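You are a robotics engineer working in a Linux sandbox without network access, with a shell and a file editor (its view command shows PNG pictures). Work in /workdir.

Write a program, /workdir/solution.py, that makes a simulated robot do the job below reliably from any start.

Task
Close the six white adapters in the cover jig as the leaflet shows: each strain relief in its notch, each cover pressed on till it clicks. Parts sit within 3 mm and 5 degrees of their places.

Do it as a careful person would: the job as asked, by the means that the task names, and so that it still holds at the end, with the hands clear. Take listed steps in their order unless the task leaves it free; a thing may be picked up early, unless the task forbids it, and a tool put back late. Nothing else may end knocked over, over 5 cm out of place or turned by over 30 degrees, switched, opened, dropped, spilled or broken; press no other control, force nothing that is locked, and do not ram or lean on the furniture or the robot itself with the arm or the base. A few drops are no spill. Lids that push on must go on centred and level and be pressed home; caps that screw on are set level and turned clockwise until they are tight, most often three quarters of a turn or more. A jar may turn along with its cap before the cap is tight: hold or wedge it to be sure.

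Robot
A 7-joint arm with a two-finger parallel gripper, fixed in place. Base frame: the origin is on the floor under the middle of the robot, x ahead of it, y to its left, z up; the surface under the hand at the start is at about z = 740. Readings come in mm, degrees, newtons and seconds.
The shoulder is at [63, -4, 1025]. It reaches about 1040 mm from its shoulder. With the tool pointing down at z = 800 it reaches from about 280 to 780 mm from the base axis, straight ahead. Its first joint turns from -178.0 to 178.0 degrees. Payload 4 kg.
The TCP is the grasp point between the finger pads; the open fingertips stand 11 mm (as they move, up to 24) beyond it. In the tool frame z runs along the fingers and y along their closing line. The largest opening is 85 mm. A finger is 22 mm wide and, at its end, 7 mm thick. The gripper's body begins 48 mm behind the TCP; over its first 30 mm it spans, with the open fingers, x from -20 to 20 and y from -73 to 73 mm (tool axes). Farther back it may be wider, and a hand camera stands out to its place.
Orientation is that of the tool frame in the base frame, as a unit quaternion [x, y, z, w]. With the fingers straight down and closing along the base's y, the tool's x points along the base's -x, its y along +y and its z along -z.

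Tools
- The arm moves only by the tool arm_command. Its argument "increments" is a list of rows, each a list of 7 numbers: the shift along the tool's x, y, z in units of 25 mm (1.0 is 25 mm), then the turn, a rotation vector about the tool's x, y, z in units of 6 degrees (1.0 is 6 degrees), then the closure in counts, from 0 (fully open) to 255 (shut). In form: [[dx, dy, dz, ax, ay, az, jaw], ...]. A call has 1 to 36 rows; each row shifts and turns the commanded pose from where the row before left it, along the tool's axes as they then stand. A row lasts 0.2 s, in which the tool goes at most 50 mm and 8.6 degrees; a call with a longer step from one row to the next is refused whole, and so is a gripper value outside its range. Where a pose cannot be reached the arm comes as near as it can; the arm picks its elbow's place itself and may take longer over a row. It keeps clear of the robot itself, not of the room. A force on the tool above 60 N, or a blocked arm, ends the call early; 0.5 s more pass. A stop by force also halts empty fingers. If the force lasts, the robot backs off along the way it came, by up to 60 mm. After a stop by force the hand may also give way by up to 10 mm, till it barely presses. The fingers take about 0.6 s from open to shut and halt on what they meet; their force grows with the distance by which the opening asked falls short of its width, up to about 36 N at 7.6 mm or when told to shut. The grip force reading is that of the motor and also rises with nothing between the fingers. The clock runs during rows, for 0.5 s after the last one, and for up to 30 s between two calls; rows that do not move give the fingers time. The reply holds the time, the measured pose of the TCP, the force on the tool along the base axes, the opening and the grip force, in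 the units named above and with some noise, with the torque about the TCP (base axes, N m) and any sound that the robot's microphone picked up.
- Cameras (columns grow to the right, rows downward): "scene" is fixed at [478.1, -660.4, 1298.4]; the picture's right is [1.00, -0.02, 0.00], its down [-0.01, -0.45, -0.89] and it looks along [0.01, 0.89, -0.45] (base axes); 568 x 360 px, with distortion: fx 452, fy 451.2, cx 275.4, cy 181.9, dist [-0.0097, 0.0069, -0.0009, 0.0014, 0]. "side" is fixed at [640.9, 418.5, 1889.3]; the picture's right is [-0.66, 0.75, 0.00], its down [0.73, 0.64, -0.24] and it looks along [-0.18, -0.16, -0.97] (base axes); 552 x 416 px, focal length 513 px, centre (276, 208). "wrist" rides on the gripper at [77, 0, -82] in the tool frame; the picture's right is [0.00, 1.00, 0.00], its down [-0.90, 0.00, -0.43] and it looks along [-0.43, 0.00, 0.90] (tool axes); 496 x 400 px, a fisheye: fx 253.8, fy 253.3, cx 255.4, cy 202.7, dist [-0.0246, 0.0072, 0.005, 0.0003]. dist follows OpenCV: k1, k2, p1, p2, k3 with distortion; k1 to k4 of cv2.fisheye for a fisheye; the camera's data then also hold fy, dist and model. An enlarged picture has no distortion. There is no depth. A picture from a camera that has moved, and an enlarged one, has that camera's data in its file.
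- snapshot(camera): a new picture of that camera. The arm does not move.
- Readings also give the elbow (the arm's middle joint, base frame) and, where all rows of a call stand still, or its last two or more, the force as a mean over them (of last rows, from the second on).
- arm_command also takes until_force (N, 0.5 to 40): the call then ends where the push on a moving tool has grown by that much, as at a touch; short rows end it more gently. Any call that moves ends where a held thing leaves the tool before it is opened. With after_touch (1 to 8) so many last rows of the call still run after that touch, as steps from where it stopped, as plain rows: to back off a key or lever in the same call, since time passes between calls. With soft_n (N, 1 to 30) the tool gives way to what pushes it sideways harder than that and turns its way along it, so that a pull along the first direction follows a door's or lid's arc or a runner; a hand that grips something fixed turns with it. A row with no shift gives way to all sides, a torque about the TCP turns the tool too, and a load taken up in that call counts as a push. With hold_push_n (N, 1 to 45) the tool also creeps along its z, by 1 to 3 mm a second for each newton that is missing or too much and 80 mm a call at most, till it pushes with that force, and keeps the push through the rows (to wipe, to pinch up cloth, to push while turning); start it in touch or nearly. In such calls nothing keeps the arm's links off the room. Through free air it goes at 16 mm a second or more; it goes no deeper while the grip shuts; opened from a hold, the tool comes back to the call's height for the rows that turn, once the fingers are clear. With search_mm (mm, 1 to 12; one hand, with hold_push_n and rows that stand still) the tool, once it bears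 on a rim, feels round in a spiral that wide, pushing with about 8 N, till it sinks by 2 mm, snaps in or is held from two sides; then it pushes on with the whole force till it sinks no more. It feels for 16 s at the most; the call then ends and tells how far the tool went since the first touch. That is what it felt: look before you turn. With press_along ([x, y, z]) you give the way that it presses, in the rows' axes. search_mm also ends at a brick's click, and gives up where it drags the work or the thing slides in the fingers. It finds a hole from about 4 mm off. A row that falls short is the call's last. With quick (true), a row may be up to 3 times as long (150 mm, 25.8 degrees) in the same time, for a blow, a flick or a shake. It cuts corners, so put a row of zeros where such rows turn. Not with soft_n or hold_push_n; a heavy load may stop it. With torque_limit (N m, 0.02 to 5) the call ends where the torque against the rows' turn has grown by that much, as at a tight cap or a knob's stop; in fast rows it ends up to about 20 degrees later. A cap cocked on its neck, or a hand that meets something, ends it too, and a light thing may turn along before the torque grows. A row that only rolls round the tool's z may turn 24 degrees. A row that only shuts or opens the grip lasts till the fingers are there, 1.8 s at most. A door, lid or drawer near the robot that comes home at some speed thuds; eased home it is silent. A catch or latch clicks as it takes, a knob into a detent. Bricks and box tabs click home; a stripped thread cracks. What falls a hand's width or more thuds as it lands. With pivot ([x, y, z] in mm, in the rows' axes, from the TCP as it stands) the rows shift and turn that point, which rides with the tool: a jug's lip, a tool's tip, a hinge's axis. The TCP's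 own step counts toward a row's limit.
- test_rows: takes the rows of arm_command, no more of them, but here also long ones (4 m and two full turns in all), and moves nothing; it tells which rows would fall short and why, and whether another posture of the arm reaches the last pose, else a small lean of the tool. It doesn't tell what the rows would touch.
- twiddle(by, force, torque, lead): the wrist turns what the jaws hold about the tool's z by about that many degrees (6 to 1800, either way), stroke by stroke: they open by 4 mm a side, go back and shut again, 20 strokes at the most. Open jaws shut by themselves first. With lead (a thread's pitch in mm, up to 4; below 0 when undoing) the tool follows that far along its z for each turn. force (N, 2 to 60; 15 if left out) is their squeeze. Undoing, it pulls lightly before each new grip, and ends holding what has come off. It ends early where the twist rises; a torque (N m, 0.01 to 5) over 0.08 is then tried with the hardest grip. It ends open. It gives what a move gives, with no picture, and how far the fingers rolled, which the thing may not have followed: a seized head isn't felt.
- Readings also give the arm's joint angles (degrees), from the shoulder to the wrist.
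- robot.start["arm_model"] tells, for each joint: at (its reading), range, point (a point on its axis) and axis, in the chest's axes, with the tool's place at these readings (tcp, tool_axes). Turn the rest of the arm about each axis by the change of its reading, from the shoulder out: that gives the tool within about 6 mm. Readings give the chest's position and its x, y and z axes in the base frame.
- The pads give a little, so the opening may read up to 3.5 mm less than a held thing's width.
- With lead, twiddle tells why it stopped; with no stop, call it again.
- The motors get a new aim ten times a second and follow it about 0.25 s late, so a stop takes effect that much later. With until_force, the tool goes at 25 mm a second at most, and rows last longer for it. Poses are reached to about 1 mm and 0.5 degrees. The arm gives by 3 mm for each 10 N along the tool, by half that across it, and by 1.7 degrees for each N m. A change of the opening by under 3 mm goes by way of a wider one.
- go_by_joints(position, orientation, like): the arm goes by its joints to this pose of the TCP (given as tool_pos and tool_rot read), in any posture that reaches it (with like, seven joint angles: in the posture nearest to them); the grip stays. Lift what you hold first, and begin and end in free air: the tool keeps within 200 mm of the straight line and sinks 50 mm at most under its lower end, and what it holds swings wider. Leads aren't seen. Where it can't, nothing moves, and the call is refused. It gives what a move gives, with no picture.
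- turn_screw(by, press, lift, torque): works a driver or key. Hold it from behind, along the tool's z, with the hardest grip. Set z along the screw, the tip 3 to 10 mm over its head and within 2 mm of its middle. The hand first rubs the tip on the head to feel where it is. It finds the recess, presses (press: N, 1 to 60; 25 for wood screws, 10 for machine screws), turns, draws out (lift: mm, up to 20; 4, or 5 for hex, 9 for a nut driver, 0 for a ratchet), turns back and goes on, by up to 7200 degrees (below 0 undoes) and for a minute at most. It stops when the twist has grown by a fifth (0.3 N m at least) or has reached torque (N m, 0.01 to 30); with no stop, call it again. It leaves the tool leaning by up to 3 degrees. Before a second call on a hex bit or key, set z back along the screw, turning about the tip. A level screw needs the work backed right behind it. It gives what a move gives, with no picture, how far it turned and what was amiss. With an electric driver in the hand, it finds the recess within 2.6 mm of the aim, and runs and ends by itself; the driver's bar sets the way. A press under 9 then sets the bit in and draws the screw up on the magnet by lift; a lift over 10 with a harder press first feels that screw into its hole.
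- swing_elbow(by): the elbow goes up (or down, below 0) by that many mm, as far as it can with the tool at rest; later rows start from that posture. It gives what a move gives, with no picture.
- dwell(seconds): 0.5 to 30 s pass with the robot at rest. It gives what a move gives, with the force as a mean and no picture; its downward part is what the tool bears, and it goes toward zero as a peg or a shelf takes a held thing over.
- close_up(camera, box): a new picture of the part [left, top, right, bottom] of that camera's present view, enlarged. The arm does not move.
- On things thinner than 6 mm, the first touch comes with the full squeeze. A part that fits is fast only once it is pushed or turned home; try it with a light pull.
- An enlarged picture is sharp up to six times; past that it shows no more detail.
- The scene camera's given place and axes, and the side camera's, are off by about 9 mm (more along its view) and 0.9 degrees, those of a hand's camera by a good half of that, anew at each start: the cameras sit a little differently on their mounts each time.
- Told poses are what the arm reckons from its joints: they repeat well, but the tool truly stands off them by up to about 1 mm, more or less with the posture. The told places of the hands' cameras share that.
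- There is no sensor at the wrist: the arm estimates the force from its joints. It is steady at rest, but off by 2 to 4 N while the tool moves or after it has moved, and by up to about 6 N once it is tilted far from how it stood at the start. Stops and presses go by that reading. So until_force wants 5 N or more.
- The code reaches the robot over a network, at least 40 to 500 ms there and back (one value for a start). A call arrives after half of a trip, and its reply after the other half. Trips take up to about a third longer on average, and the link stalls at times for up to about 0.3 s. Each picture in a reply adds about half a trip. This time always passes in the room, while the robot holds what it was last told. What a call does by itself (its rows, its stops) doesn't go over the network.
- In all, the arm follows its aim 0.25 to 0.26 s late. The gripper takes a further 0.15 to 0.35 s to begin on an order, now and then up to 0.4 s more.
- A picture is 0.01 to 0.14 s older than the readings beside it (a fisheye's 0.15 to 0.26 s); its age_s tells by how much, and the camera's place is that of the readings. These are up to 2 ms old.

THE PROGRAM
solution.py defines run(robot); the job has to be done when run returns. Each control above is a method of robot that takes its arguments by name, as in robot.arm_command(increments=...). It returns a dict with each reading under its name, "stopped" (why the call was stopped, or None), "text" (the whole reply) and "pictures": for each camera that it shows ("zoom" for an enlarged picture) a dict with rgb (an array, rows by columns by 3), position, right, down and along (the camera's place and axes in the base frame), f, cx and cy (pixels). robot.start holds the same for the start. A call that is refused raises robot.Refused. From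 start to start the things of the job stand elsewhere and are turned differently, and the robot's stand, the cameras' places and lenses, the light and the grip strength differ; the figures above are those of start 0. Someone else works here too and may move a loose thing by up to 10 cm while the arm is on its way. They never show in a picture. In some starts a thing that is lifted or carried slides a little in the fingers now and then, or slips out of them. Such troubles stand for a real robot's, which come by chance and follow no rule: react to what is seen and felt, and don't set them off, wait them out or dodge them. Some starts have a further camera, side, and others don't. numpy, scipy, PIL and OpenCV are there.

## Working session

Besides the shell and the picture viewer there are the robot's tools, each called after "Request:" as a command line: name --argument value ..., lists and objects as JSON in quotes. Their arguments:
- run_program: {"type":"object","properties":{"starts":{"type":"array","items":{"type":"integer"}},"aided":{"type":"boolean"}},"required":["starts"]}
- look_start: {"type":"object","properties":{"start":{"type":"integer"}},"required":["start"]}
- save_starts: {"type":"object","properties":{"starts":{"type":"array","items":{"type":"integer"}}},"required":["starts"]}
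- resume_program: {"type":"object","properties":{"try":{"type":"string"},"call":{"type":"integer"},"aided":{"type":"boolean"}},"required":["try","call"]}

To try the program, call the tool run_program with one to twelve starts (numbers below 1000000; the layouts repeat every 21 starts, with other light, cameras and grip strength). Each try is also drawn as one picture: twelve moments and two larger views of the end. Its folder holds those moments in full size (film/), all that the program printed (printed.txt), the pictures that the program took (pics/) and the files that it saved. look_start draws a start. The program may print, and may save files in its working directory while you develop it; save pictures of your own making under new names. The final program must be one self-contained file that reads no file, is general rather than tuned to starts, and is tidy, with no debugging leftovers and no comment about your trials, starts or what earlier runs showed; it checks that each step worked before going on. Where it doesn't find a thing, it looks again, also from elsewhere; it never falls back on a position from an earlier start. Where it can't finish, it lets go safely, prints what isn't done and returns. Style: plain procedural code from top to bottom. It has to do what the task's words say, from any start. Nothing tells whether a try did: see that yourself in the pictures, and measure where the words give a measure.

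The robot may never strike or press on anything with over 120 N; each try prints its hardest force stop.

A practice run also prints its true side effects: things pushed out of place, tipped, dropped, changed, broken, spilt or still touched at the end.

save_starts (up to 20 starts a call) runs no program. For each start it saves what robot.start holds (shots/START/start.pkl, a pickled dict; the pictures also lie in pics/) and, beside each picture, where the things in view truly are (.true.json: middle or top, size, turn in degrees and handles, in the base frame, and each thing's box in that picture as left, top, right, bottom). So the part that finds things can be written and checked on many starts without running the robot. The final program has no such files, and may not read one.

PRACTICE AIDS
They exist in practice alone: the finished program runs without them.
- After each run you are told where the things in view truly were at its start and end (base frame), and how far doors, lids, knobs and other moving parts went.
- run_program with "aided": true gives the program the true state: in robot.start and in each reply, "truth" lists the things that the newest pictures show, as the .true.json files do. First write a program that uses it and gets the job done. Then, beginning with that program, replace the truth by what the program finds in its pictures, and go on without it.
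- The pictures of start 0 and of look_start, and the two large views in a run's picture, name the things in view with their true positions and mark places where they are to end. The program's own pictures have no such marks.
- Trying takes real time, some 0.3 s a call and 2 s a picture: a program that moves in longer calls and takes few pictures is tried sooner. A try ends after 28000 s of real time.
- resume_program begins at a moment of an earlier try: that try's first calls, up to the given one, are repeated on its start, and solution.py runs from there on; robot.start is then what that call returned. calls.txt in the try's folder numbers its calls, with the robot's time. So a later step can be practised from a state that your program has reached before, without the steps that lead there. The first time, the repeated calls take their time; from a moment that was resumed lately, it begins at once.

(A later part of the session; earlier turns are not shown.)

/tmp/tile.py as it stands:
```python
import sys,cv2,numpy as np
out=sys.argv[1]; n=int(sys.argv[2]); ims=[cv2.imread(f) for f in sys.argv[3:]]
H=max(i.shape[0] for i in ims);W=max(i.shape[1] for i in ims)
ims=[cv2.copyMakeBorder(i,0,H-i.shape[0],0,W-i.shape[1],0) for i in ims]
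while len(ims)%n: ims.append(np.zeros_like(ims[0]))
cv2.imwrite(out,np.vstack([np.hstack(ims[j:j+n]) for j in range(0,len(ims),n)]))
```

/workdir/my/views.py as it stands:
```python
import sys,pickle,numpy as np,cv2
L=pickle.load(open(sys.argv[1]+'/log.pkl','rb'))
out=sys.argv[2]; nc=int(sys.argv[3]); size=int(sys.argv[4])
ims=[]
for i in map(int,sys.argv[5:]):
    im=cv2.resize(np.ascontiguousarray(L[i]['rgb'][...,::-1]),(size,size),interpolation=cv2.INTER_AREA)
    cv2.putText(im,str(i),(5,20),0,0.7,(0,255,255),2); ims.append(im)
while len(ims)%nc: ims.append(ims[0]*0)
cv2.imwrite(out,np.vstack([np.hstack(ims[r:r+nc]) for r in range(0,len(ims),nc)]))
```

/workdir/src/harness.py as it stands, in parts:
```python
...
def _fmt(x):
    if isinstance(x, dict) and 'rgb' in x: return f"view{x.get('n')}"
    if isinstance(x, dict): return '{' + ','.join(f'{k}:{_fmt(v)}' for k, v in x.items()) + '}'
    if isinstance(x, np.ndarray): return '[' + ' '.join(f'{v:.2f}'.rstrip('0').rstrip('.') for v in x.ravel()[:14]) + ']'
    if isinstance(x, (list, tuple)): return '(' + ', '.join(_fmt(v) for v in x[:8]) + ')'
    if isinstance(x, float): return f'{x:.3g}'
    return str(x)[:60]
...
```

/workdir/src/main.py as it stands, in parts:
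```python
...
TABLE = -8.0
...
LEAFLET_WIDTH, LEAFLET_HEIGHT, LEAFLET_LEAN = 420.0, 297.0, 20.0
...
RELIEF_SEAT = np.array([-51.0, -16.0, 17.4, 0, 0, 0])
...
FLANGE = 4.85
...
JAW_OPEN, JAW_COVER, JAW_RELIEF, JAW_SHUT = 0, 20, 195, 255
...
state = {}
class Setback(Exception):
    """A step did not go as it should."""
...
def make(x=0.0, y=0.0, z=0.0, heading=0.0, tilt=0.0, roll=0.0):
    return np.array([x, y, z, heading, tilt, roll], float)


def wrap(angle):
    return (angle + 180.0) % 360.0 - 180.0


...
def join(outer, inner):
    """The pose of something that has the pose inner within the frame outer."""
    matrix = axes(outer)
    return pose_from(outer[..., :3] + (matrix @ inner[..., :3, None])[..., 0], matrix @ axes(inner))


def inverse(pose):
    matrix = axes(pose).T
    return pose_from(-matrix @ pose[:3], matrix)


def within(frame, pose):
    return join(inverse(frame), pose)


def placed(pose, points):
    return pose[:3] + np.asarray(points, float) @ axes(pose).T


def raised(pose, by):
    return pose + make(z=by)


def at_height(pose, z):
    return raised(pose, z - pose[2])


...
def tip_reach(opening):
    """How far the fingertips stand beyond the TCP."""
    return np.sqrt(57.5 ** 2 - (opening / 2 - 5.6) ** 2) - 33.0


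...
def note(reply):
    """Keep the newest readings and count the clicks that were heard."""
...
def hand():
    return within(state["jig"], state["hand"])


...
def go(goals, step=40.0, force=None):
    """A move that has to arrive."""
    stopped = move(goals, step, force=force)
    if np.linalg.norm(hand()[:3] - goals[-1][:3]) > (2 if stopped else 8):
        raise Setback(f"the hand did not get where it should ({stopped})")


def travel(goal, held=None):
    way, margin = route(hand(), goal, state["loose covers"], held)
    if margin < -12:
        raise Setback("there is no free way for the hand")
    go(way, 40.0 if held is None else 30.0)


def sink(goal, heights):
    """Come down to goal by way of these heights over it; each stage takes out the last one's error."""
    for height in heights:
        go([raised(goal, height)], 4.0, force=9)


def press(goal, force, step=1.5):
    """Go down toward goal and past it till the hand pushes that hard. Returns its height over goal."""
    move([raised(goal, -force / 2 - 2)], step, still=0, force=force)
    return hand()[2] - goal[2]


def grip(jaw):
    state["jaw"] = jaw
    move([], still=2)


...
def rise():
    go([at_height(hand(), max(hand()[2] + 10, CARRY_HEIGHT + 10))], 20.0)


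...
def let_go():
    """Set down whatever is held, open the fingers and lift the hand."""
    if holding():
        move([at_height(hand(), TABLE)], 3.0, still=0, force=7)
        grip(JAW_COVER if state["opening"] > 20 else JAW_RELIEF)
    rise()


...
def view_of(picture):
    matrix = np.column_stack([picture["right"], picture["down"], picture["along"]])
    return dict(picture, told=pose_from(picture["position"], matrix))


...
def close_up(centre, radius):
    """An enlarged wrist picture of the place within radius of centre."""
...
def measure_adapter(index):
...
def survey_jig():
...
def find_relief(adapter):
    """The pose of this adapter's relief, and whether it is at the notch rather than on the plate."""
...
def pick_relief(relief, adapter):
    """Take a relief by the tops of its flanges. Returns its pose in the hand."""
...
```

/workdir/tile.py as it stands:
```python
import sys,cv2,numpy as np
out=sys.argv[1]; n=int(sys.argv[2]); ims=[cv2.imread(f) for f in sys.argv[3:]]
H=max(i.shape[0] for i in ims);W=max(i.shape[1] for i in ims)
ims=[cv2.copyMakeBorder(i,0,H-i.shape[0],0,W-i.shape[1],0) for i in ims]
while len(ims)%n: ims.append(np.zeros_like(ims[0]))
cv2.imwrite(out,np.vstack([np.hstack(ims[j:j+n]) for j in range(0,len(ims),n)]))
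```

View /workdir/my/a.png

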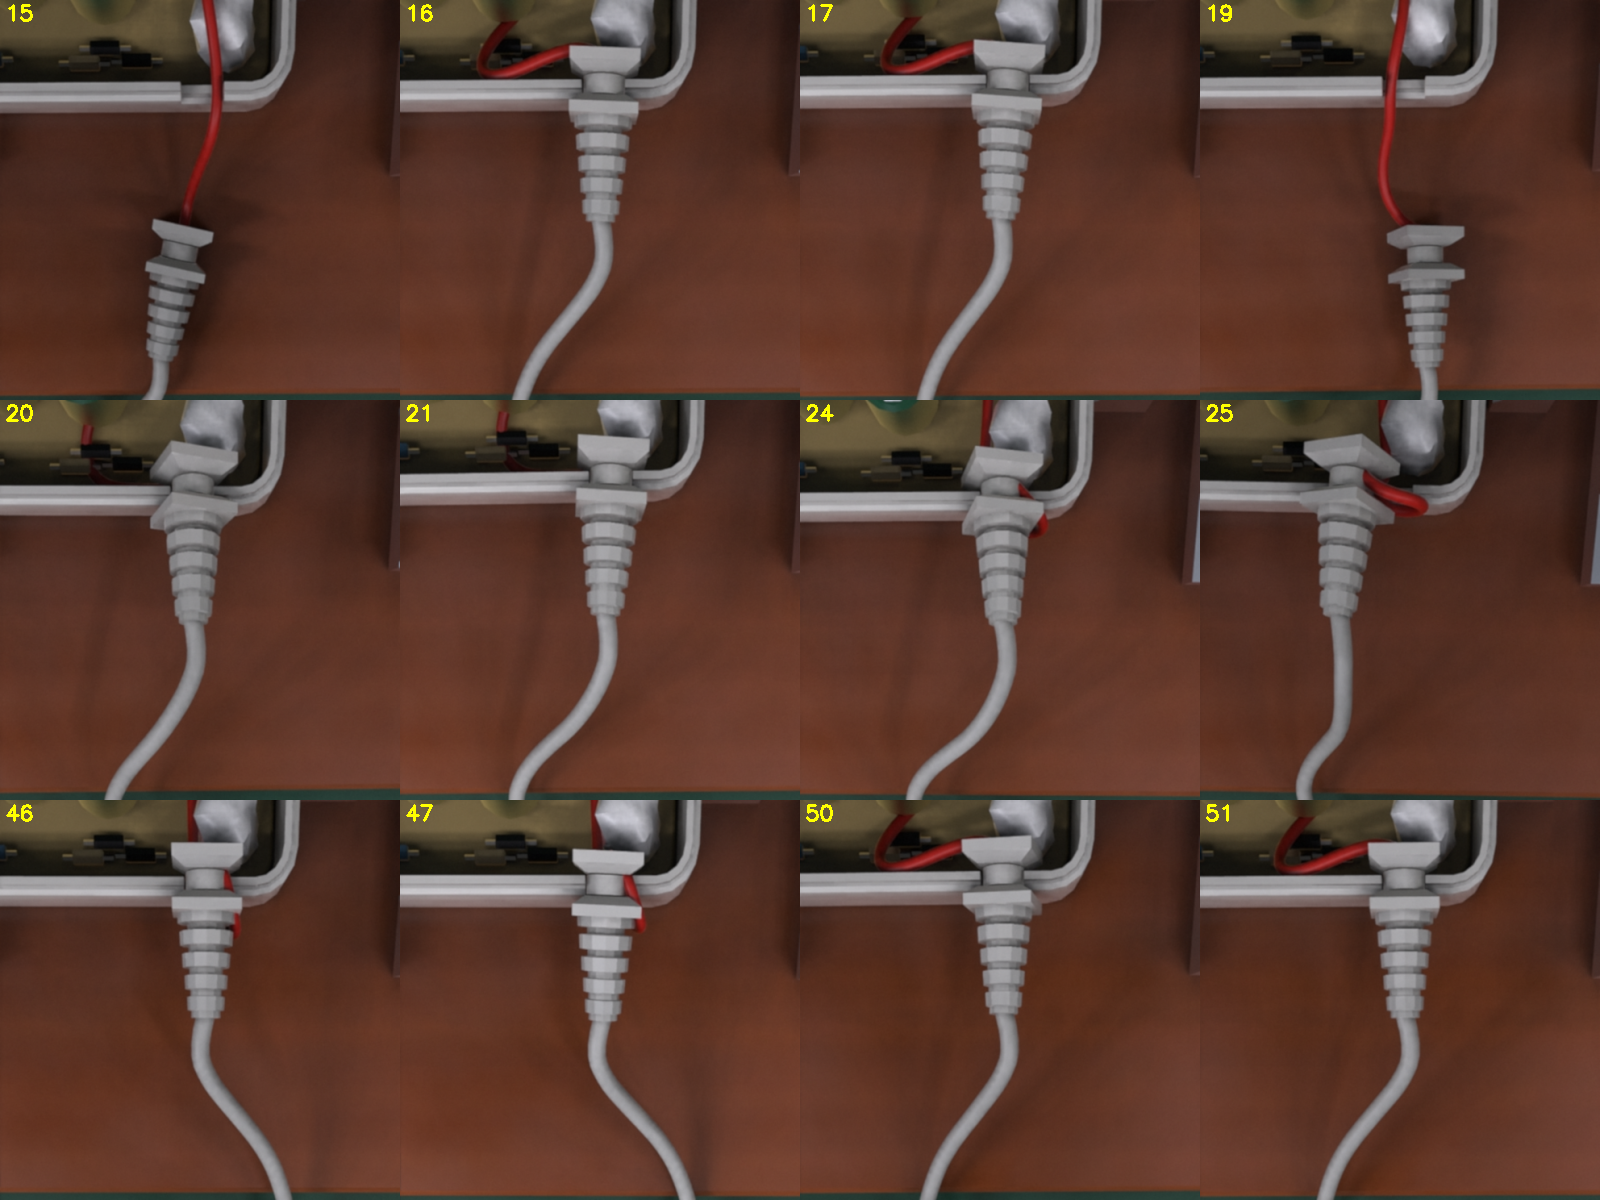

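```bash
cd /workdir; python3 my/views.py runs/017_start1 my/a.png 4 400 53 54 62 67 68 71 76 77 91 96 97 98; python3 - <<'E'
import json,glob
f=sorted(glob.glob('/workdir/shots/1/pics/*.true.json'));print(f)
t=json.load(open(f[0]))
print(type(t))
for x in (t if isinstance(t,list) else t.get('things',t)):
    print(x)
E
grep -il relief runs/*/printed.txt; cat runs/008*/printed.txt | cut -c1-250 | head -70
```

```text
['/workdir/shots/1/pics/000_scene.true.json', '/workdir/shots/1/pics/000_side.true.json', '/workdir/shots/1/pics/000_wrist.true.json']
<class 'dict'>
{'name': 'open white adapter', 'centre': [260.0, 535.0, 764.0], 'size': [58.0, 104.0, 32.0], 'yaw': -45.0, 'tilt': 0, 'foot_top_z': [748.0, 780.0], 'box': [230, 147, 270, 168]}
{'name': 'open white adapter', 'centre': [320.0, 474.0, 764.0], 'size': [58.0, 104.0, 32.0], 'yaw': -45.0, 'tilt': 0, 'foot_top_z': [748.0, 780.0], 'box': [243, 156, 285, 179]}
{'name': 'open white adapter', 'centre': [381.0, 414.0, 764.0], 'size': [58.0, 104.0, 32.0], 'yaw': -45.0, 'tilt': 0, 'foot_top_z': [748.0, 780.0], 'box': [259, 167, 304, 192]}
{'name': 'open white adapter', 'centre': [442.0, 353.0, 764.0], 'size': [58.0, 104.0, 32.0], 'yaw': -45.0, 'tilt': 0, 'foot_top_z': [748.0, 780.0], 'box': [276, 179, 324, 206]}
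{'name': 'open white adapter', 'centre': [503.0, 292.0, 764.0], 'size': [58.0, 104.0, 32.0], 'yaw': -45.0, 'tilt': 0, 'foot_top_z': [748.0, 780.0], 'box': [296, 193, 347, 223]}
{'name': 'open white adapter', 'centre': [564.0, 231.0, 764.0], 'size': [58.0, 104.0, 32.0], 'yaw': -45.0, 'tilt': 0, 'foot_top_z': [748.0, 780.0], 'box': [319, 208, 374, 241]}
{'name': 'white strain relief', 'centre': [212.0, 472.0, 753.0], 'size': [10.0, 21.0, 10.0], 'yaw': -57.0, 'tilt': 0, 'foot_top_z': [748.0, 758.0], 'box': [222, 164, 231, 169]}
{'name': 'white strain relief', 'centre': [276.0, 407.0, 753.0], 'size': [10.0, 21.0, 10.0], 'yaw': -35.0, 'tilt': 0, 'foot_top_z': [748.0, 758.0], 'box': [238, 175, 246, 181]}
{'name': 'white strain relief', 'centre': [334.0, 350.0, 753.0], 'size': [10.0, 21.0, 10.0], 'yaw': -53.0, 'tilt': 0, 'foot_top_z': [748.0, 758.0], 'box': [253, 188, 261, 193]}
{'name': 'white strain relief', 'centre': [399.0, 285.0, 753.0], 'size': [10.0, 21.0, 10.0], 'yaw': -31.0, 'tilt': 0, 'foot_top_z': [748.0, 758.0], 'box': [272, 202, 281, 208]}
{'name': 'white strain relief', 'centre': [455.0, 228.0, 753.0], 'size': [10.0, 21.0, 10.0], 'yaw': -55.0, 'tilt': 0, 'foot_top_z': [748.0, 758.0], 'box': [290, 218, 301, 223]}
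{'name': 'white strain relief', 'centre': [520.0, 164.0, 753.0], 'size': [10.0, 21.0, 10.0], 'yaw': -36.0, 'tilt': 0, 'foot_top_z': [748.0, 758.0], 'box': [316, 237, 326, 244]}
{'name': 'white adapter cover', 'centre': [52.0, 554.0, 749.0], 'size': [58.0, 104.0, 19.0], 'yaw': 23.0, 'tilt': 0, 'foot_top_z': [740.0, 759.0], 'box': [175, 143, 196, 162]}
{'name': 'white adapter cover', 'centre': [151.0, 629.0, 749.0], 'size': [58.0, 104.0, 19.0], 'yaw': 41.0, 'tilt': 0, 'foot_top_z': [740.0, 759.0], 'box': [211, 137, 240, 156]}
{'name': 'white adapter cover', 'centre': [266.0, 717.0, 749.0], 'size': [58.0, 104.0, 19.0], 'yaw': -177.0, 'tilt': 0, 'foot_top_z': [740.0, 759.0], 'box': [255, 131, 279, 149]}
{'name': 'white adapter cover', 'centre': [608.0, 117.0, 749.0], 'size': [58.0, 104.0, 19.0], 'yaw': -55.0, 'tilt': 0, 'foot_top_z': [740.0, 759.0], 'box': [333, 246, 396, 281]}
runs/017_start1/printed.txt
joints [43.4, 18.5, -5.9, 103.1, 2.1, 58.5, -5.0] [-0.21385292  0.08614708  0.5       ]
go pj [ 61.52 -76.6  799.7 ] err [ 0.6 -0.2 -0.3] [ 0.06 -0.1  -0.18] F [-0.8, 0.4, 0.6] M [-0.07, 0.0, -0.08] w 21.9 0.1 []
go pj [ 61.02 -76.82 779.3 ] err [0.1 0.  0. ] [-0.26 -0.01 -0.18] F [0.03, 1.15, 1.44] M [-0.21, 0.03, -0.05] w 21.9 0.0 []
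zoom pre [213, 206, 295, 288] 1450.4
grip pj [ 61.09 -76.6  779.5 ] err [0.3 0.1 0.2] [-0.26 -0.01 -0.18] F [0.12, 1.15, 1.14] M [-0.21, 0.22, -0.11] w 9.6 32.8 []
zoom held [213, 206, 295, 288] 1450.4
go pj [ 61.09 -77.31 801.8 ] err [-0.2 -0.4 -0.2] [-0.26 -0.01 -0.18] F [-0.4, 0.8, -1.0] M [-0.15, 0.09, -0.14] w 9.6 33.2 []
go pj [ 59.47 -56.73 802.2 ] err [ 0.  -0.2  0.2] [ 0.    0.   -0.18] F [-1.35, 0.17, 0.5] M [-0.09, -0.15, 0.02] w 9.6 32.4 []
zoom over [213, 206, 295, 288] 1450.4
go pj [ 59.26 -56.66 792.3 ] err [-0.1 -0.   0. ] [ 0.    0.   -0.18] F [-0.1, 1.0, 3.1] M [-0.21, -0.01, 0.01] w 9.6 32.7 ["stopped in row 14: the force on the tool changed by as much as was asked; the commanded pose now lies on the row's line, as f
zoom touch [213, 206, 295, 288] 1450.4
push pj [ 59.26 -56.52 792.3 ] err [0.  0.1 1.5] [ 0.    0.   -0.18] F [-0.45, 0.76, 4.65] M [-0.15, -0.04, 0.08] w 9.6 32.3 []
push pj [ 59.26 -56.24 792.1 ] err [0.2 0.3 2.8] [-0.04  0.11 -0.18] F [-0.99, 0.14, 8.56] M [-0.16, -0.03, 0.09] w 9.6 32.9 []
push pj [ 59.26 -55.81 791.9 ] err [0.5 0.6 4.1] [ 0.06  0.15 -0.28] F [-1.94, 0.66, 10.43] M [-0.1, 0.0, 0.01] w 9.6 33.0 []
push pj [ 59.47 -55.74 791.8 ] err [0.7 0.5 5.5] [ 0.06  0.15 -0.28] F [-3.09, -0.17, 14.37] M [-0.09, 0.0, 0.06] w 9.6 32.7 []
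push pj [ 59.4  -55.67 791.7 ] err [0.7 0.6 6.9] [-0.13  0.32 -0.18] F [-2.04, -1.54, 16.27] M [-0.15, -0.03, -0.02] w 9.6 32.9 []
push pj [ 59.54 -55.53 791.6 ] err [0.9 0.6 8.3] [-0.03  0.36 -0.18] F [-3.22, -1.22, 19.77] M [-0.1, 0.07, -0.11] w 9.6 32.7 []
zoom pushed [213, 206, 295, 288] 1450.4
go pj [ 59.54 -56.52 792.1 ] err [ 0.2 -0.1 -0.2] [ 0.    0.   -0.18] F [0.25, 1.45, 2.14] M [-0.11, 0.07, -0.06] w 9.6 32.9 []
grip pj [ 59.54 -56.52 792.1 ] err [ 0.2 -0.1 -0.2] [ 0.    0.   -0.18] F [0.1, 1.09, 1.42] M [-0.01, 0.04, -0.06] w 18.9 0.0 []
zoom open [213, 206, 295, 288] 1450.4
go pj [ 59.61 -56.45 809.4 ] err [ 0.3 -0.1 -0.6] [ 0.    0.   -0.18] F [-0.12, -0.46, -1.59] M [0.09, 0.08, -0.06] w 18.9 0.1 []
zoom after [213, 186, 295, 268] 1484.3
```

View /workdir/my/a.png

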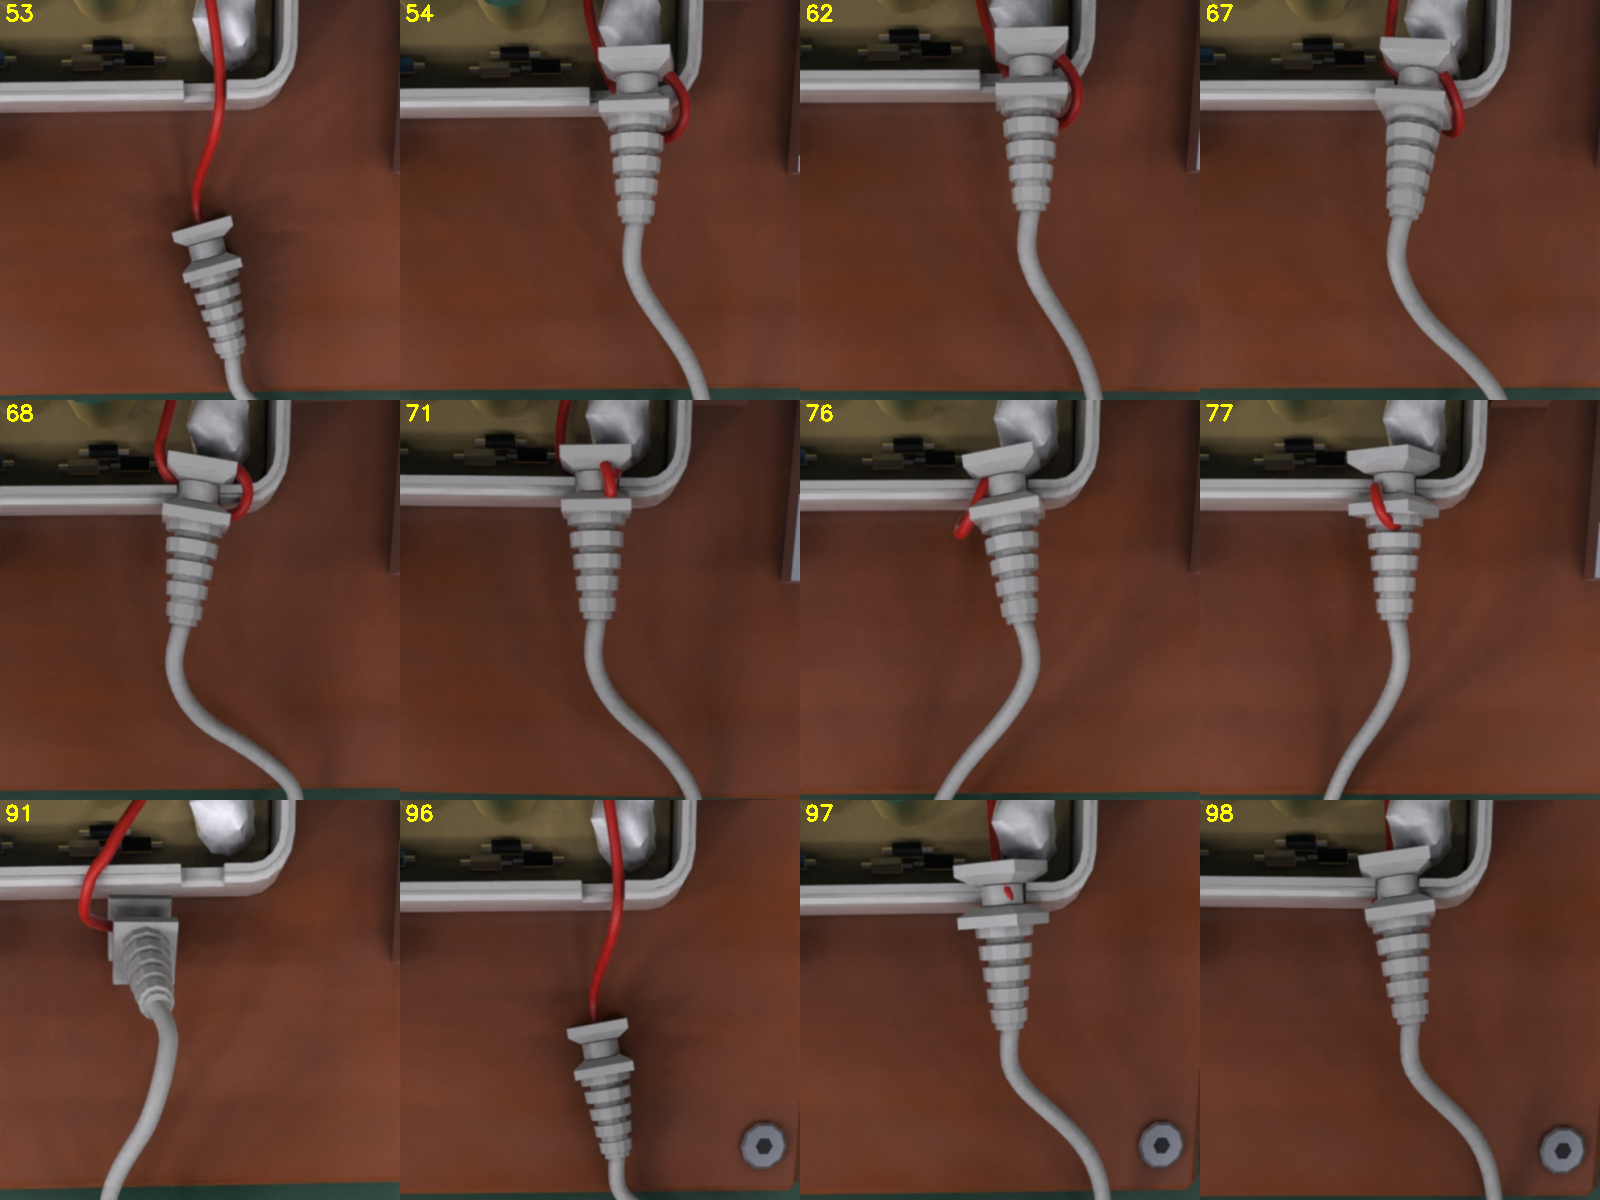

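```bash
cd /workdir; cat > src/x1.py <<'E'

# ---- experiment
def _truth(index):
    a = state['adapters'][index]; out = []
    for t in state.get('truth', []):
        p = placed(inverse(join(state['jig'], a)), np.array(t['centre']))
        if np.hypot(p[0] + 30, p[1]) < 60: out.append(f"{t['name'][-7:]} {p.round(1)} yaw {wrap(t['yaw'] + 90 - state['jig'][3]):.0f} tilt {t['tilt']} z {t['foot_top_z']}")
    print('   TRUTH', ' | '.join(out))
def _rows(dz, n=1, still=0, **k):
    rows = [[0, 0, -dz / n / 25, 0, 0, 0, state['jaw']]] * n + [[0, 0, 0, 0, 0, 0, state['jaw']]] * still
    y = note(state['robot'].arm_command(increments=rows, **k))
    print('   rows', dz, k, _fmt(hand()), y['contact_force'], y['moment'], y['grip_width'], y['stopped'])
def _look(index):
    a = state['adapters'][index]
    v = close_up(join(a, make(-30, -5, 20)), 40); print('   view', v['n']); _truth(index)
def _run(robot):
    global RELIEF_BITE
    state.update({"robot": robot, "jig": make(), "mount": make(), "jaw": JAW_OPEN, "clicks": 0, "wall": 280.0,
                  "leaflet": make(90, 0, TABLE, 0, -LEAFLET_LEAN), "leaflet width": LEAFLET_WIDTH + 100,
                  "adapters": [], "loose covers": [], "reliefs fitted": set(), "closed": set()})
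    note(robot.start)
    state["wrist"] = view_of(robot.start["pictures"]["wrist"])
    state["eye"] = within(state["hand"], state["wrist"]["told"])
    survey_jig()
    for index, bite in ((1, 1.5), (2, 1.5), (3, 2.1), (4, 1.0)):
        RELIEF_BITE = bite
        try:
            adapter = measure_adapter(index)
            relief, _ = find_relief(adapter)
            held = pick_relief(relief, adapter)
            goal = join(join(adapter, RELIEF_SEAT), inverse(held))
            go([at_height(hand(), goal[2] + 20), raised(goal, 20)], 8.0)
            _look(index)
            sink(goal, (14, 9.5))
            press(goal, 5, 0.7)
            _look(index)
            for force in (0, 6, 12, 22):
                if force:
                    d = force / 2.15
                    _rows(-d, 4, 4); _look(index); _rows(d, 2, 1)
                _rows(4, 3, 3); _look(index)
                _rows(-4, 4, 2)
            grip(JAW_RELIEF); _look(index)
            rise()
            print(find_relief(adapter)); _truth(index)
        except Setback as e:
            print('Setback', e); let_go()
E
cat src/main.py src/harness.py src/x1.py > solution.py
```

```text
(no output)
```

Request:
run_program --starts '[1]' --aided true

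```text
start 1: the program ran to its end; ended at 112 s after 66 calls; force stops 0; side effects: none; picture: runs/018_start1/film.png
truly, at the start (base frame, mm): open white adapter middle [260.0, 535.0, 764.0], turned -45.0 degrees; open white adapter middle [320.0, 474.0, 764.0], turned -45.0 degrees; open white adapter middle [381.0, 414.0, 764.0], turned -45.0 degrees; open white adapter middle [442.0, 353.0, 764.0], turned -45.0 degrees; open white adapter middle [503.0, 292.0, 764.0], turned -45.0 degrees; open white adapter middle [564.0, 231.0, 764.0], turned -45.0 degrees; white strain relief middle [212.0, 472.0, 753.0], turned -57.0 degrees; white strain relief middle [276.0, 407.0, 753.0], turned -35.0 degrees; white strain relief middle [334.0, 350.0, 753.0], turned -53.0 degrees; white strain relief middle [399.0, 285.0, 753.0], turned -31.0 degrees; white strain relief middle [455.0, 228.0, 753.0], turned -55.0 degrees; white strain relief middle [520.0, 164.0, 753.0], turned -36.0 degrees; white adapter cover middle [52.0, 554.0, 749.0], turned 23.0 degrees; white adapter cover middle [151.0, 629.0, 749.0], turned 41.0 degrees; white adapter cover middle [266.0, 717.0, 749.0], turned -177.0 degrees; white adapter cover middle [608.0, 117.0, 749.0], turned -55.0 degrees
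truly, at the end (base frame, mm): open white adapter middle [260.0, 535.0, 764.0], turned -45.0 degrees; open white adapter middle [320.0, 474.0, 764.0], turned -45.0 degrees; open white adapter middle [381.0, 414.0, 764.0], turned -45.0 degrees; open white adapter middle [442.0, 353.0, 764.0], turned -45.0 degrees; open white adapter middle [503.0, 292.0, 764.0], turned -45.0 degrees; open white adapter middle [564.0, 231.0, 764.0], turned -45.0 degrees; white strain relief middle [212.0, 472.0, 753.0], turned -57.0 degrees; white strain relief middle [276.0, 407.0, 753.0], turned -34.0 degrees; white strain relief middle [333.0, 354.0, 753.0], turned -47.0 degrees; white strain relief middle [395.0, 286.0, 755.0], turned -33.0 degrees; white strain relief middle [455.0, 229.0, 753.0], turned -53.0 degrees; white strain relief middle [520.0, 164.0, 753.0], turned -36.0 degrees; white adapter cover middle [52.0, 554.0, 749.0], turned 23.0 degrees; white adapter cover middle [151.0, 629.0, 749.0], turned 41.0 degrees; white adapter cover middle [266.0, 717.0, 749.0], turned -177.0 degrees; white adapter cover middle [608.0, 117.0, 749.0], turned -55.0 degrees
f=9 at [-81.93 -60.76 32.42 13.52 0.19 -0.37] err [-0.44 0.04 0.15 -0.28 0.19 -0.37] F [-0.5, -0.1, 0.7] w 20.1 j [42, 39, 3, 107, -3, 34, 21] 
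   move0 f=None at [-80.45 -62.68 34.72 13.43 0.43 -0.64] err  F [0.6, -1.6, 2.9] w 0.0 j [42, 39, 3, 107, -3, 34, 21] 
   move0 f=None at [-82.28 -61.26 32.72 13.42 0.14 -0.21] err  F [-0.2, -0.9, 0.8] w 20.1 j [42, 39, 3, 106, -3, 34, 21] 
Setback the fingers missed a strain relief
   move1 f=None at [-82.42 -61.12 83.62 13.42 0.09 -0.31] err [-0.14 0.14 -0.38 -0 -0.06 -0.1] F [0.2, 0.1, 0.0] w 20.1 j [42, 34, 3, 104, -2, 42, 21] 
   move3 f=None at [-84.1 -108.77 84.02 0.25 0.15 0.06] err [-0.03 0.23 0.06 0.25 0.15 0.06] F [-1.1, 0.9, 0.3] w 20.1 j [38, 34, 6, 104, -5, 42, 16] 
fit_adapter  -> ([-5.03 -129.77 0.09 -0.2 0 0], [], 0.0169)
measure_adapter (4) -> [-5.03 -129.77 0.09 -0.2 0 0]
   move3 f=None at [-158.7 -138.99 78.92 -0.11 0.04 0.11] err [0.01 -0.54 -0.04 0.08 0.04 0.11] F [0.6, 1.7, 1.4] w 20.1 j [31, 29, 5, 116, -5, 35, 22] 
match_relief (view21, [-56.08 -145.59 17.49 -0.2 -0 0], 3.5, 16, -10, 15) -> (0, [-66.08 -145.56 17.49 -0.2 -0 0])
match_relief (view21, [-74.08 -145.53 4.94 -0.2 0 0], 28, 180, -6, 24) -> (0.97, [-76.86 -142.2 4.94 -9.7 -0 0])
== pick_relief ([-76.86 -142.2 4.94 -9.7 -0 0], [-5.03 -129.77 0.09 -0.2 0 0]) t=98.5 call 59
   move3 f=None at [-81.77 -141.02 67.52 -9.98 -0.18 -0.18] err [0.01 0.34 0.23 -0.28 -0.18 -0.18] F [1.1, 1.4, 1.3] w 20.1 j [36, 37, 9, 102, -8, 42, 13] 
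   move1 f=9 at [-81.28 -141.8 47.12 -9.51 -0.07 -0.22] err [0.51 -0.44 -0.17 0.19 -0.07 -0.22] F [1.4, 1.7, 0.6] w 20.1 j [36, 39, 9, 103, -8, 39, 13] 
   move1 f=9 at [-82.13 -141.09 38.42 -9.98 0.1 0.33] err [-0.34 0.27 -0.87 -0.28 0.1 0.33] F [0.5, 0.9, 2.3] w 20.1 j [35, 40, 8, 104, -9, 37, 14] 
   move1 f=9 at [-81.7 -141.23 34.02 -9.4 -0.07 -0.22] err [0.08 0.13 0.73 0.3 -0.07 -0.22] F [0.4, 0.9, 1.8] w 20.1 j [36, 40, 8, 104, -9, 37, 14] 
   move0 f=None at [-81.77 -141.16 34.12 -9.4 -0.07 -0.22] err  F [0.9, 0.8, 1.2] w 0.0 j [36, 40, 8, 104, -9, 37, 14] 
   move0 f=None at [-81.84 -141.23 34.12 -9.4 -0.07 -0.22] err  F [1.0, 0.4, 0.5] w 20.1 j [36, 40, 8, 104, -9, 37, 14] 
Setback the fingers missed a strain relief
   move1 f=None at [-81.49 -141.59 83.32 -9.4 -0.07 -0.22] err [0.35 -0.35 -0.68 0 0 0] F [1.1, 0.9, -1.3] w 20.1 j [36, 35, 9, 102, -7, 44, 12] 
jig [415.11 387.03 747.88 45.14 -0 0] leaflet [111 -14 -8 3 -20 0] wall 280.0 mount [6.48 -3.62 -11.31 0.33 -0.06 -0.16] real 93 cpu 4 pics 22
```

```bash
cd /workdir; n=$(grep -n 'measure_adapter (1)' runs/018_start1/printed.txt | head -1 | cut -d: -f1); sed -n "$n,\$p" runs/018_start1/printed.txt | grep -v 'match_rel\|move3' | cut -c1-170 | head -50
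```

```text
measure_adapter (1) -> [-4.35 128.44 0.09 -0.2 0 0]
== pick_relief ([-76.05 113.2 4.94 9.8 -0 0], [-4.35 128.44 0.09 -0.2 0 0]) t=44.1 call 26
   move1 f=9 at [-81.07 112.48 47.42 9.88 -0.1 0.05] err [-0.09 0.13 0.63 0.08 -0.1 0.05] F [-0.1, 0.8, 1.1] w 19.5 j [64, 39, 4, 102, -4, 39, -3] 
   move1 f=9 at [-80.58 112.26 39.22 9.88 -0.1 0.05] err [0.4 -0.08 0.43 0.08 -0.1 0.05] F [0.5, 0.1, 1.9] w 19.5 j [64, 40, 4, 102, -4, 38, -3] 
   move1 f=9 at [-80.79 112.05 31.82 9.88 -0.1 0.05] err [0.19 -0.3 -0.97 0.08 -0.1 0.05] F [0.3, -0.6, 1.6] w 19.5 j [64, 41, 4, 102, -4, 37, -3] 
   move0 f=None at [-80.65 111.48 34.02 9.78 0.31 -0.16] err  F [1.7, -0.4, 3.0] w 0.0 j [64, 41, 4, 103, -4, 36, -3] 
   move0 f=None at [-81.14 112.41 32.62 9.78 0.46 -0.11] err  F [0.2, 1.7, 1.9] w 20.1 j [64, 41, 4, 103, -4, 36, -3] 
Setback the fingers missed a strain relief
   move1 f=None at [-80.86 112.12 83.42 9.78 0.31 -0.16] err [0.28 -0.28 -0.58 -0 -0.15 -0.05] F [0.3, 1.5, -1.5] w 20.1 j [65, 35, 4, 101, -3, 44, -4] 
fit_adapter  -> ([-4.52 42.53 0.17 -0.17 0 0], [], 0.0131)
measure_adapter (2) -> [-4.52 42.53 0.17 -0.17 0 0]
== pick_relief ([-76.44 29.55 5.02 -7.67 -0 0], [-4.52 42.53 0.17 -0.17 0 0]) t=62.0 call 37
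   move1 f=9 at [-81.49 29.82 47.22 -7.69 -0.04 -0.11] err [-0.1 -0.4 0.36 -0.03 -0.04 -0.11] F [0.1, 1.9, 1.1] w 20.1 j [57, 38, 8, 106, -8, 37, -6] 
   move1 f=9 at [-81.63 30.81 38.12 -7.69 -0.33 0.11] err [-0.23 0.59 -0.74 -0.03 -0.33 0.11] F [1.0, 1.2, 0.5] w 20.1 j [57, 39, 8, 106, -9, 36, -6] 
   move1 f=9 at [-80.78 30.1 32.82 -7.58 0.22 -0.07] err [0.61 -0.12 -0.04 0.08 0.22 -0.07] F [0.8, 1.0, 0.9] w 20.1 j [57, 40, 8, 106, -9, 35, -6] 
   move0 f=None at [-80.29 30.17 33.92 -7.58 0.22 -0.07] err  F [0.5, 2.1, 2.7] w 0.0 j [57, 39, 8, 106, -9, 35, -6] 
   move0 f=None at [-81.28 30.03 34.42 -7.58 0.29 0.14] err  F [1.1, 0.0, 4.3] w 20.1 j [57, 39, 8, 106, -9, 35, -6] 
Setback the fingers missed a strain relief
   move1 f=None at [-81.13 30.31 83.12 -7.58 0.25 0.03] err [0.14 0.28 -0.88 0 -0.04 -0.11] F [1.4, 1.0, -1.3] w 20.1 j [58, 34, 9, 104, -7, 42, -7] 
fit_adapter  -> ([-4.39 -44.03 0.17 -0.2 0 0], [], 0.0182)
measure_adapter (3) -> [-4.39 -44.03 0.17 -0.2 0 0]
== pick_relief ([-76.63 -59.61 5.02 13.8 -0 0], [-4.39 -44.03 0.17 -0.2 0 0]) t=80.4 call 48
   move1 f=9 at [-81.36 -61.05 47.02 14.03 -0.26 0.01] err [0.13 -0.24 0.75 0.23 -0.26 0.01] F [-0.8, 0.7, 1.1] w 20.1 j [42, 38, 3, 106, -3, 37, 22] 
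   move1 f=9 at [-80.8 -60.48 38.32 14.03 0.23 0.4] err [0.69 0.32 0.05 0.23 0.23 0.4] F [-0.8, 0.2, 1.6] w 20.1 j [41, 39, 2, 106, -3, 35, 22] 
   move1 f=9 at [-81.93 -60.76 32.42 13.52 0.19 -0.37] err [-0.44 0.04 0.15 -0.28 0.19 -0.37] F [-0.5, -0.1, 0.7] w 20.1 j [42, 39, 3, 107, -3, 34, 21] 
   move0 f=None at [-80.45 -62.68 34.72 13.43 0.43 -0.64] err  F [0.6, -1.6, 2.9] w 0.0 j [42, 39, 3, 107, -3, 34, 21] 
   move0 f=None at [-82.28 -61.26 32.72 13.42 0.14 -0.21] err  F [-0.2, -0.9, 0.8] w 20.1 j [42, 39, 3, 106, -3, 34, 21] 
Setback the fingers missed a strain relief
   move1 f=None at [-82.42 -61.12 83.62 13.42 0.09 -0.31] err [-0.14 0.14 -0.38 -0 -0.06 -0.1] F [0.2, 0.1, 0.0] w 20.1 j [42, 34, 3, 104, -2, 42, 21] 
fit_adapter  -> ([-5.03 -129.77 0.09 -0.2 0 0], [], 0.0169)
measure_adapter (4) -> [-5.03 -129.77 0.09 -0.2 0 0]
== pick_relief ([-76.86 -142.2 4.94 -9.7 -0 0], [-5.03 -129.77 0.09 -0.2 0 0]) t=98.5 call 59
   move1 f=9 at [-81.28 -141.8 47.12 -9.51 -0.07 -0.22] err [0.51 -0.44 -0.17 0.19 -0.07 -0.22] F [1.4, 1.7, 0.6] w 20.1 j [36, 39, 9, 103, -8, 39, 13] 
   move1 f=9 at [-82.13 -141.09 38.42 -9.98 0.1 0.33] err [-0.34 0.27 -0.87 -0.28 0.1 0.33] F [0.5, 0.9, 2.3] w 20.1 j [35, 40, 8, 104, -9, 37, 14] 
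   move1 f=9 at [-81.7 -141.23 34.02 -9.4 -0.07 -0.22] err [0.08 0.13 0.73 0.3 -0.07 -0.22] F [0.4, 0.9, 1.8] w 20.1 j [36, 40, 8, 104, -9, 37, 14] 
   move0 f=None at [-81.77 -141.16 34.12 -9.4 -0.07 -0.22] err  F [0.9, 0.8, 1.2] w 0.0 j [36, 40, 8, 104, -9, 37, 14] 
   move0 f=None at [-81.84 -141.23 34.12 -9.4 -0.07 -0.22] err  F [1.0, 0.4, 0.5] w 20.1 j [36, 40, 8, 104, -9, 37, 14] 
Setback the fingers missed a strain relief
   move1 f=None at [-81.49 -141.59 83.32 -9.4 -0.07 -0.22] err [0.35 -0.35 -0.68 0 0 0] F [1.1, 0.9, -1.3] w 20.1 j [36, 35, 9, 102, -7, 44, 12] 
jig [415.11 387.03 747.88 45.14 -0 0] leaflet [111 -14 -8 3 -20 0] wall 280.0 mount [6.48 -3.62 -11.31 0.33 -0.06 -0.16] real 93 cpu 4 pics 22
```

```bash
cd /workdir; ls runs/008*/pics/*.png; python3 tile.py my/a.png 4 $(ls runs/008*/pics/*zoom.png)
```

```text
runs/008_start1/pics/000_scene.png
runs/008_start1/pics/000_side.png
runs/008_start1/pics/000_wrist.png
runs/008_start1/pics/005_zoom.png
runs/008_start1/pics/008_zoom.png
runs/008_start1/pics/011_zoom.png
runs/008_start1/pics/012_wrist.png
runs/008_start1/pics/014_zoom.png
runs/008_start1/pics/016_zoom.png
runs/008_start1/pics/025_zoom.png
runs/008_start1/pics/029_zoom.png
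runs/008_start1/pics/031_zoom.png
runs/008_start1/pics/032_wrist.png
runs/008_start1/pics/033_zoom.png
```

View /workdir/my/a.png

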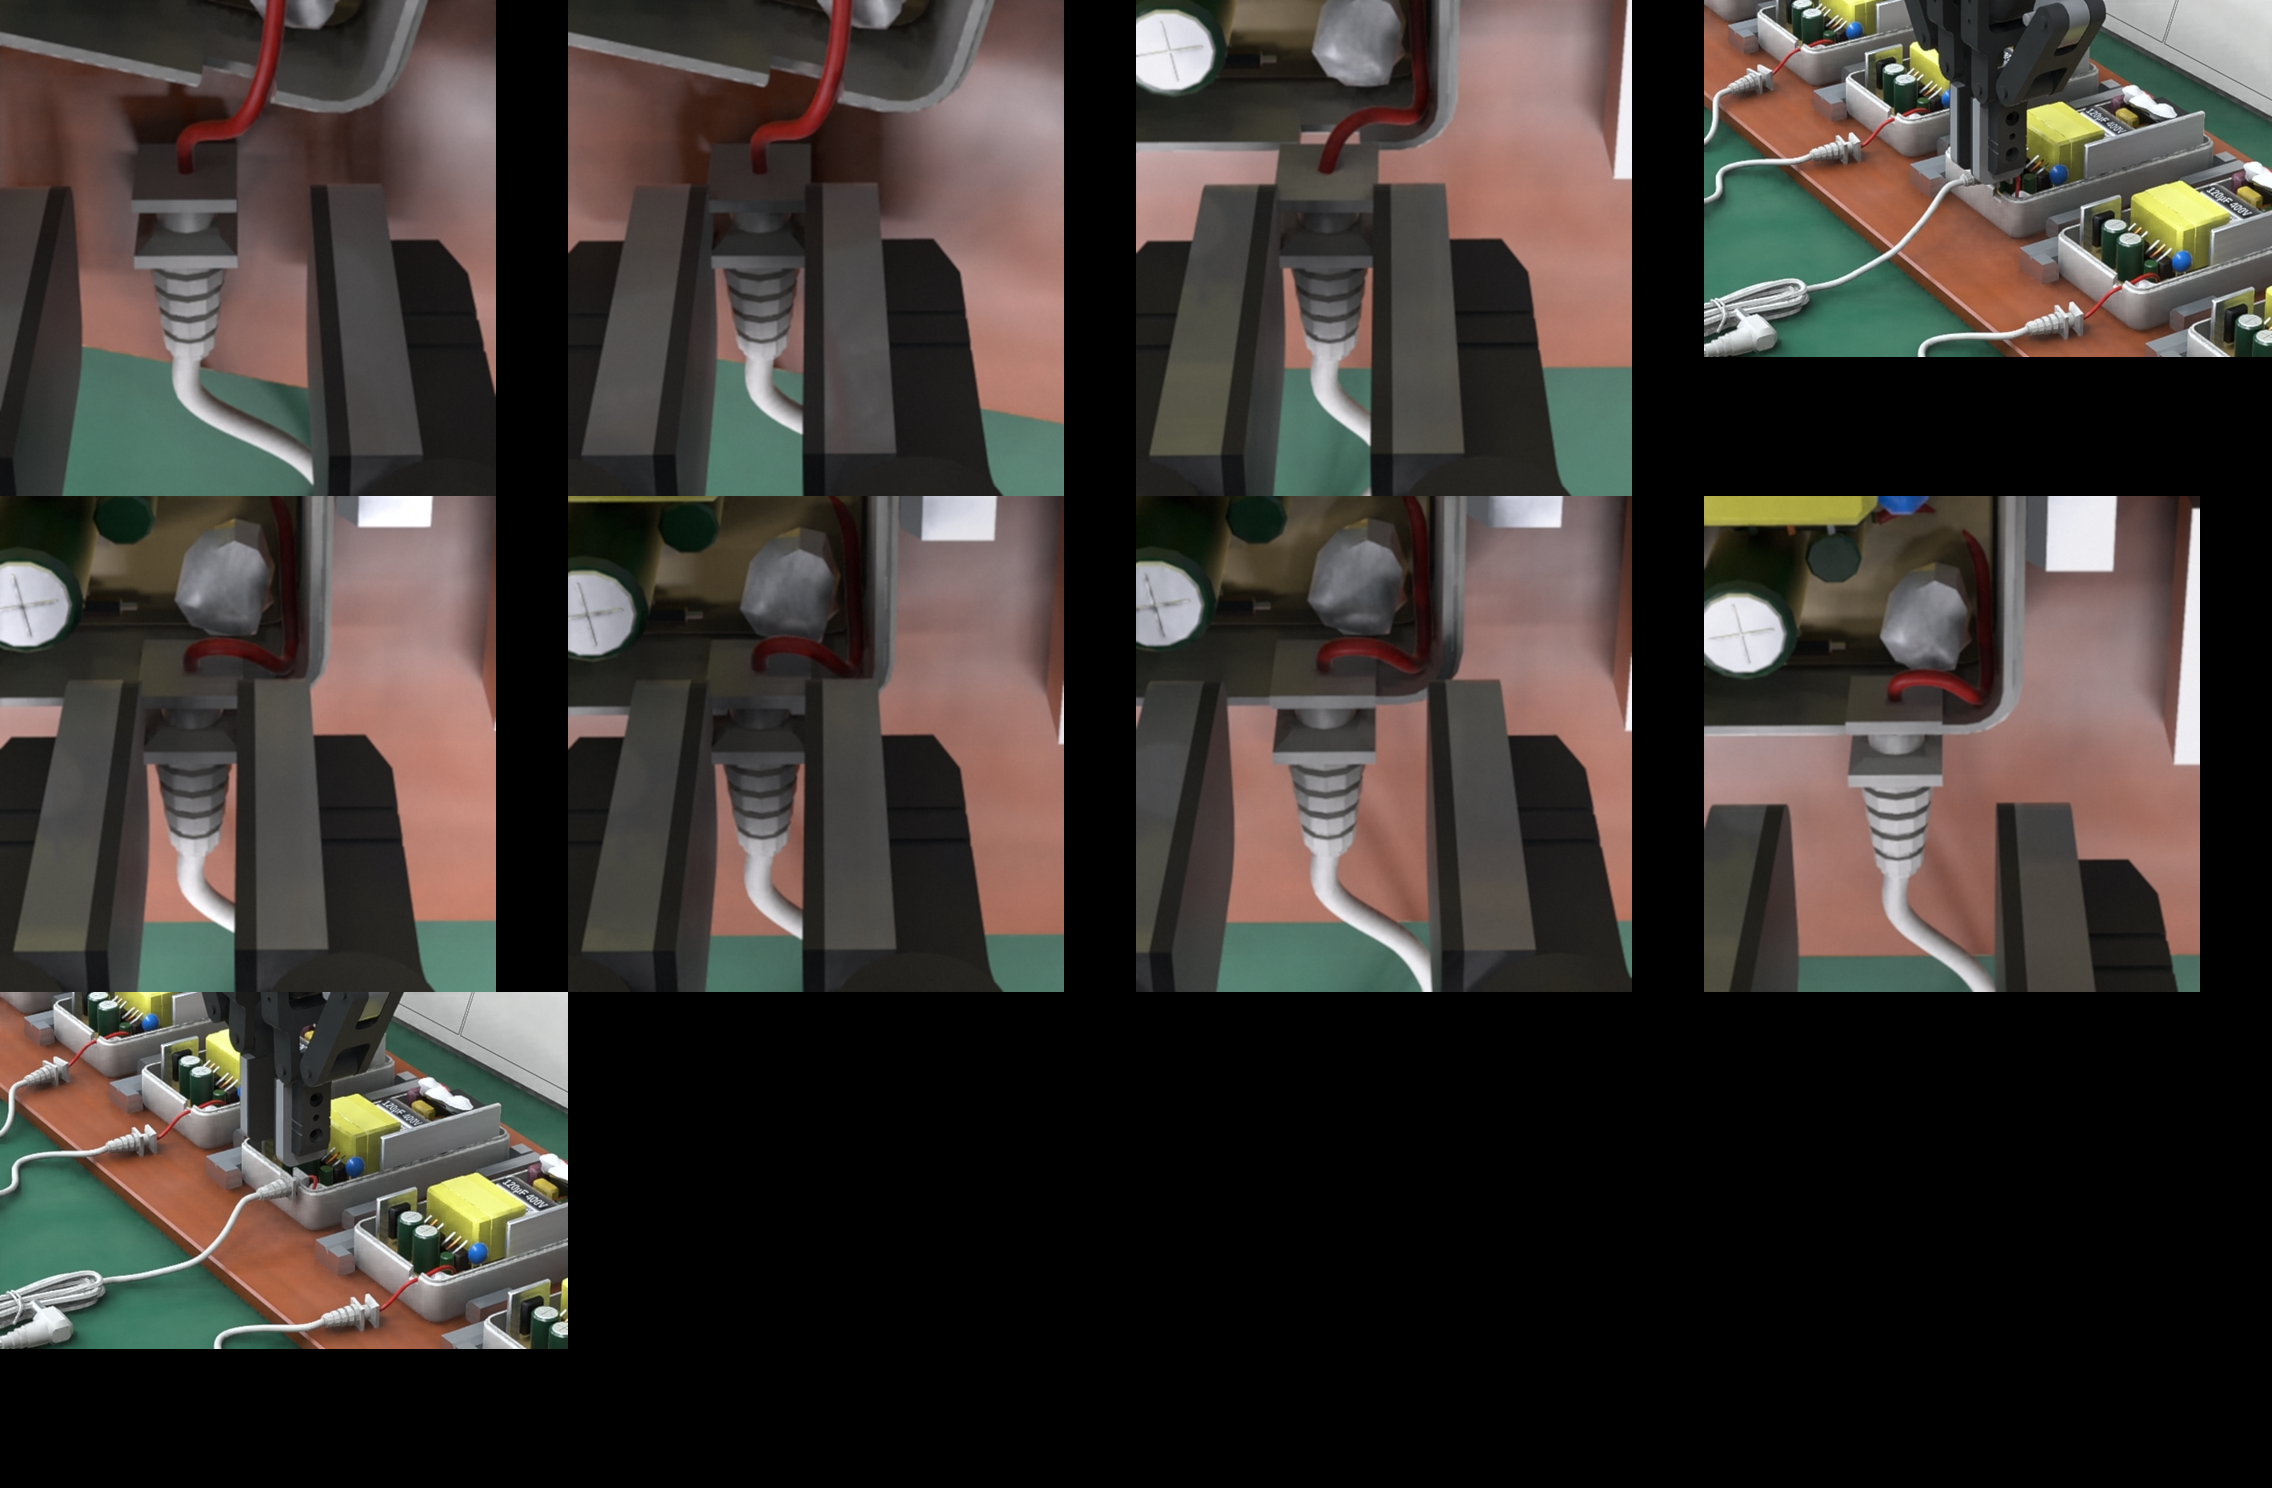

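```bash
cd /workdir; python3 - <<'E'
s=open('src/x1.py').read()
s=s.replace("for index, bite in ((1, 1.5), (2, 1.5), (3, 2.1), (4, 1.0)):\n        RELIEF_BITE = bite","for index, bite, back in ((1, 3.0, 5), (2, 7, 13.3), (3, 3.0, 5), (4, 7, 13.3)):")
s=s.replace("held = pick_relief(relief, adapter)","""grasp = join(relief, make(-back, 0, FLANGE - bite + tip_reach(2 * FLANGE)))
            state["jaw"] = JAW_RELIEF
            travel(raised(grasp, 34)); sink(grasp, (14, 6, 0))
            held = within(hand(), relief) * [1, 0, 1, 0, 0, 0]; print('held', held)
            grip(JAW_SHUT)
            if state['opening'] < 5: raise Setback('missed')""")
open('src/x1.py','w').write(s)
E
cat src/main.py src/harness.py src/x1.py > solution.py
```

```text
(no output)
```

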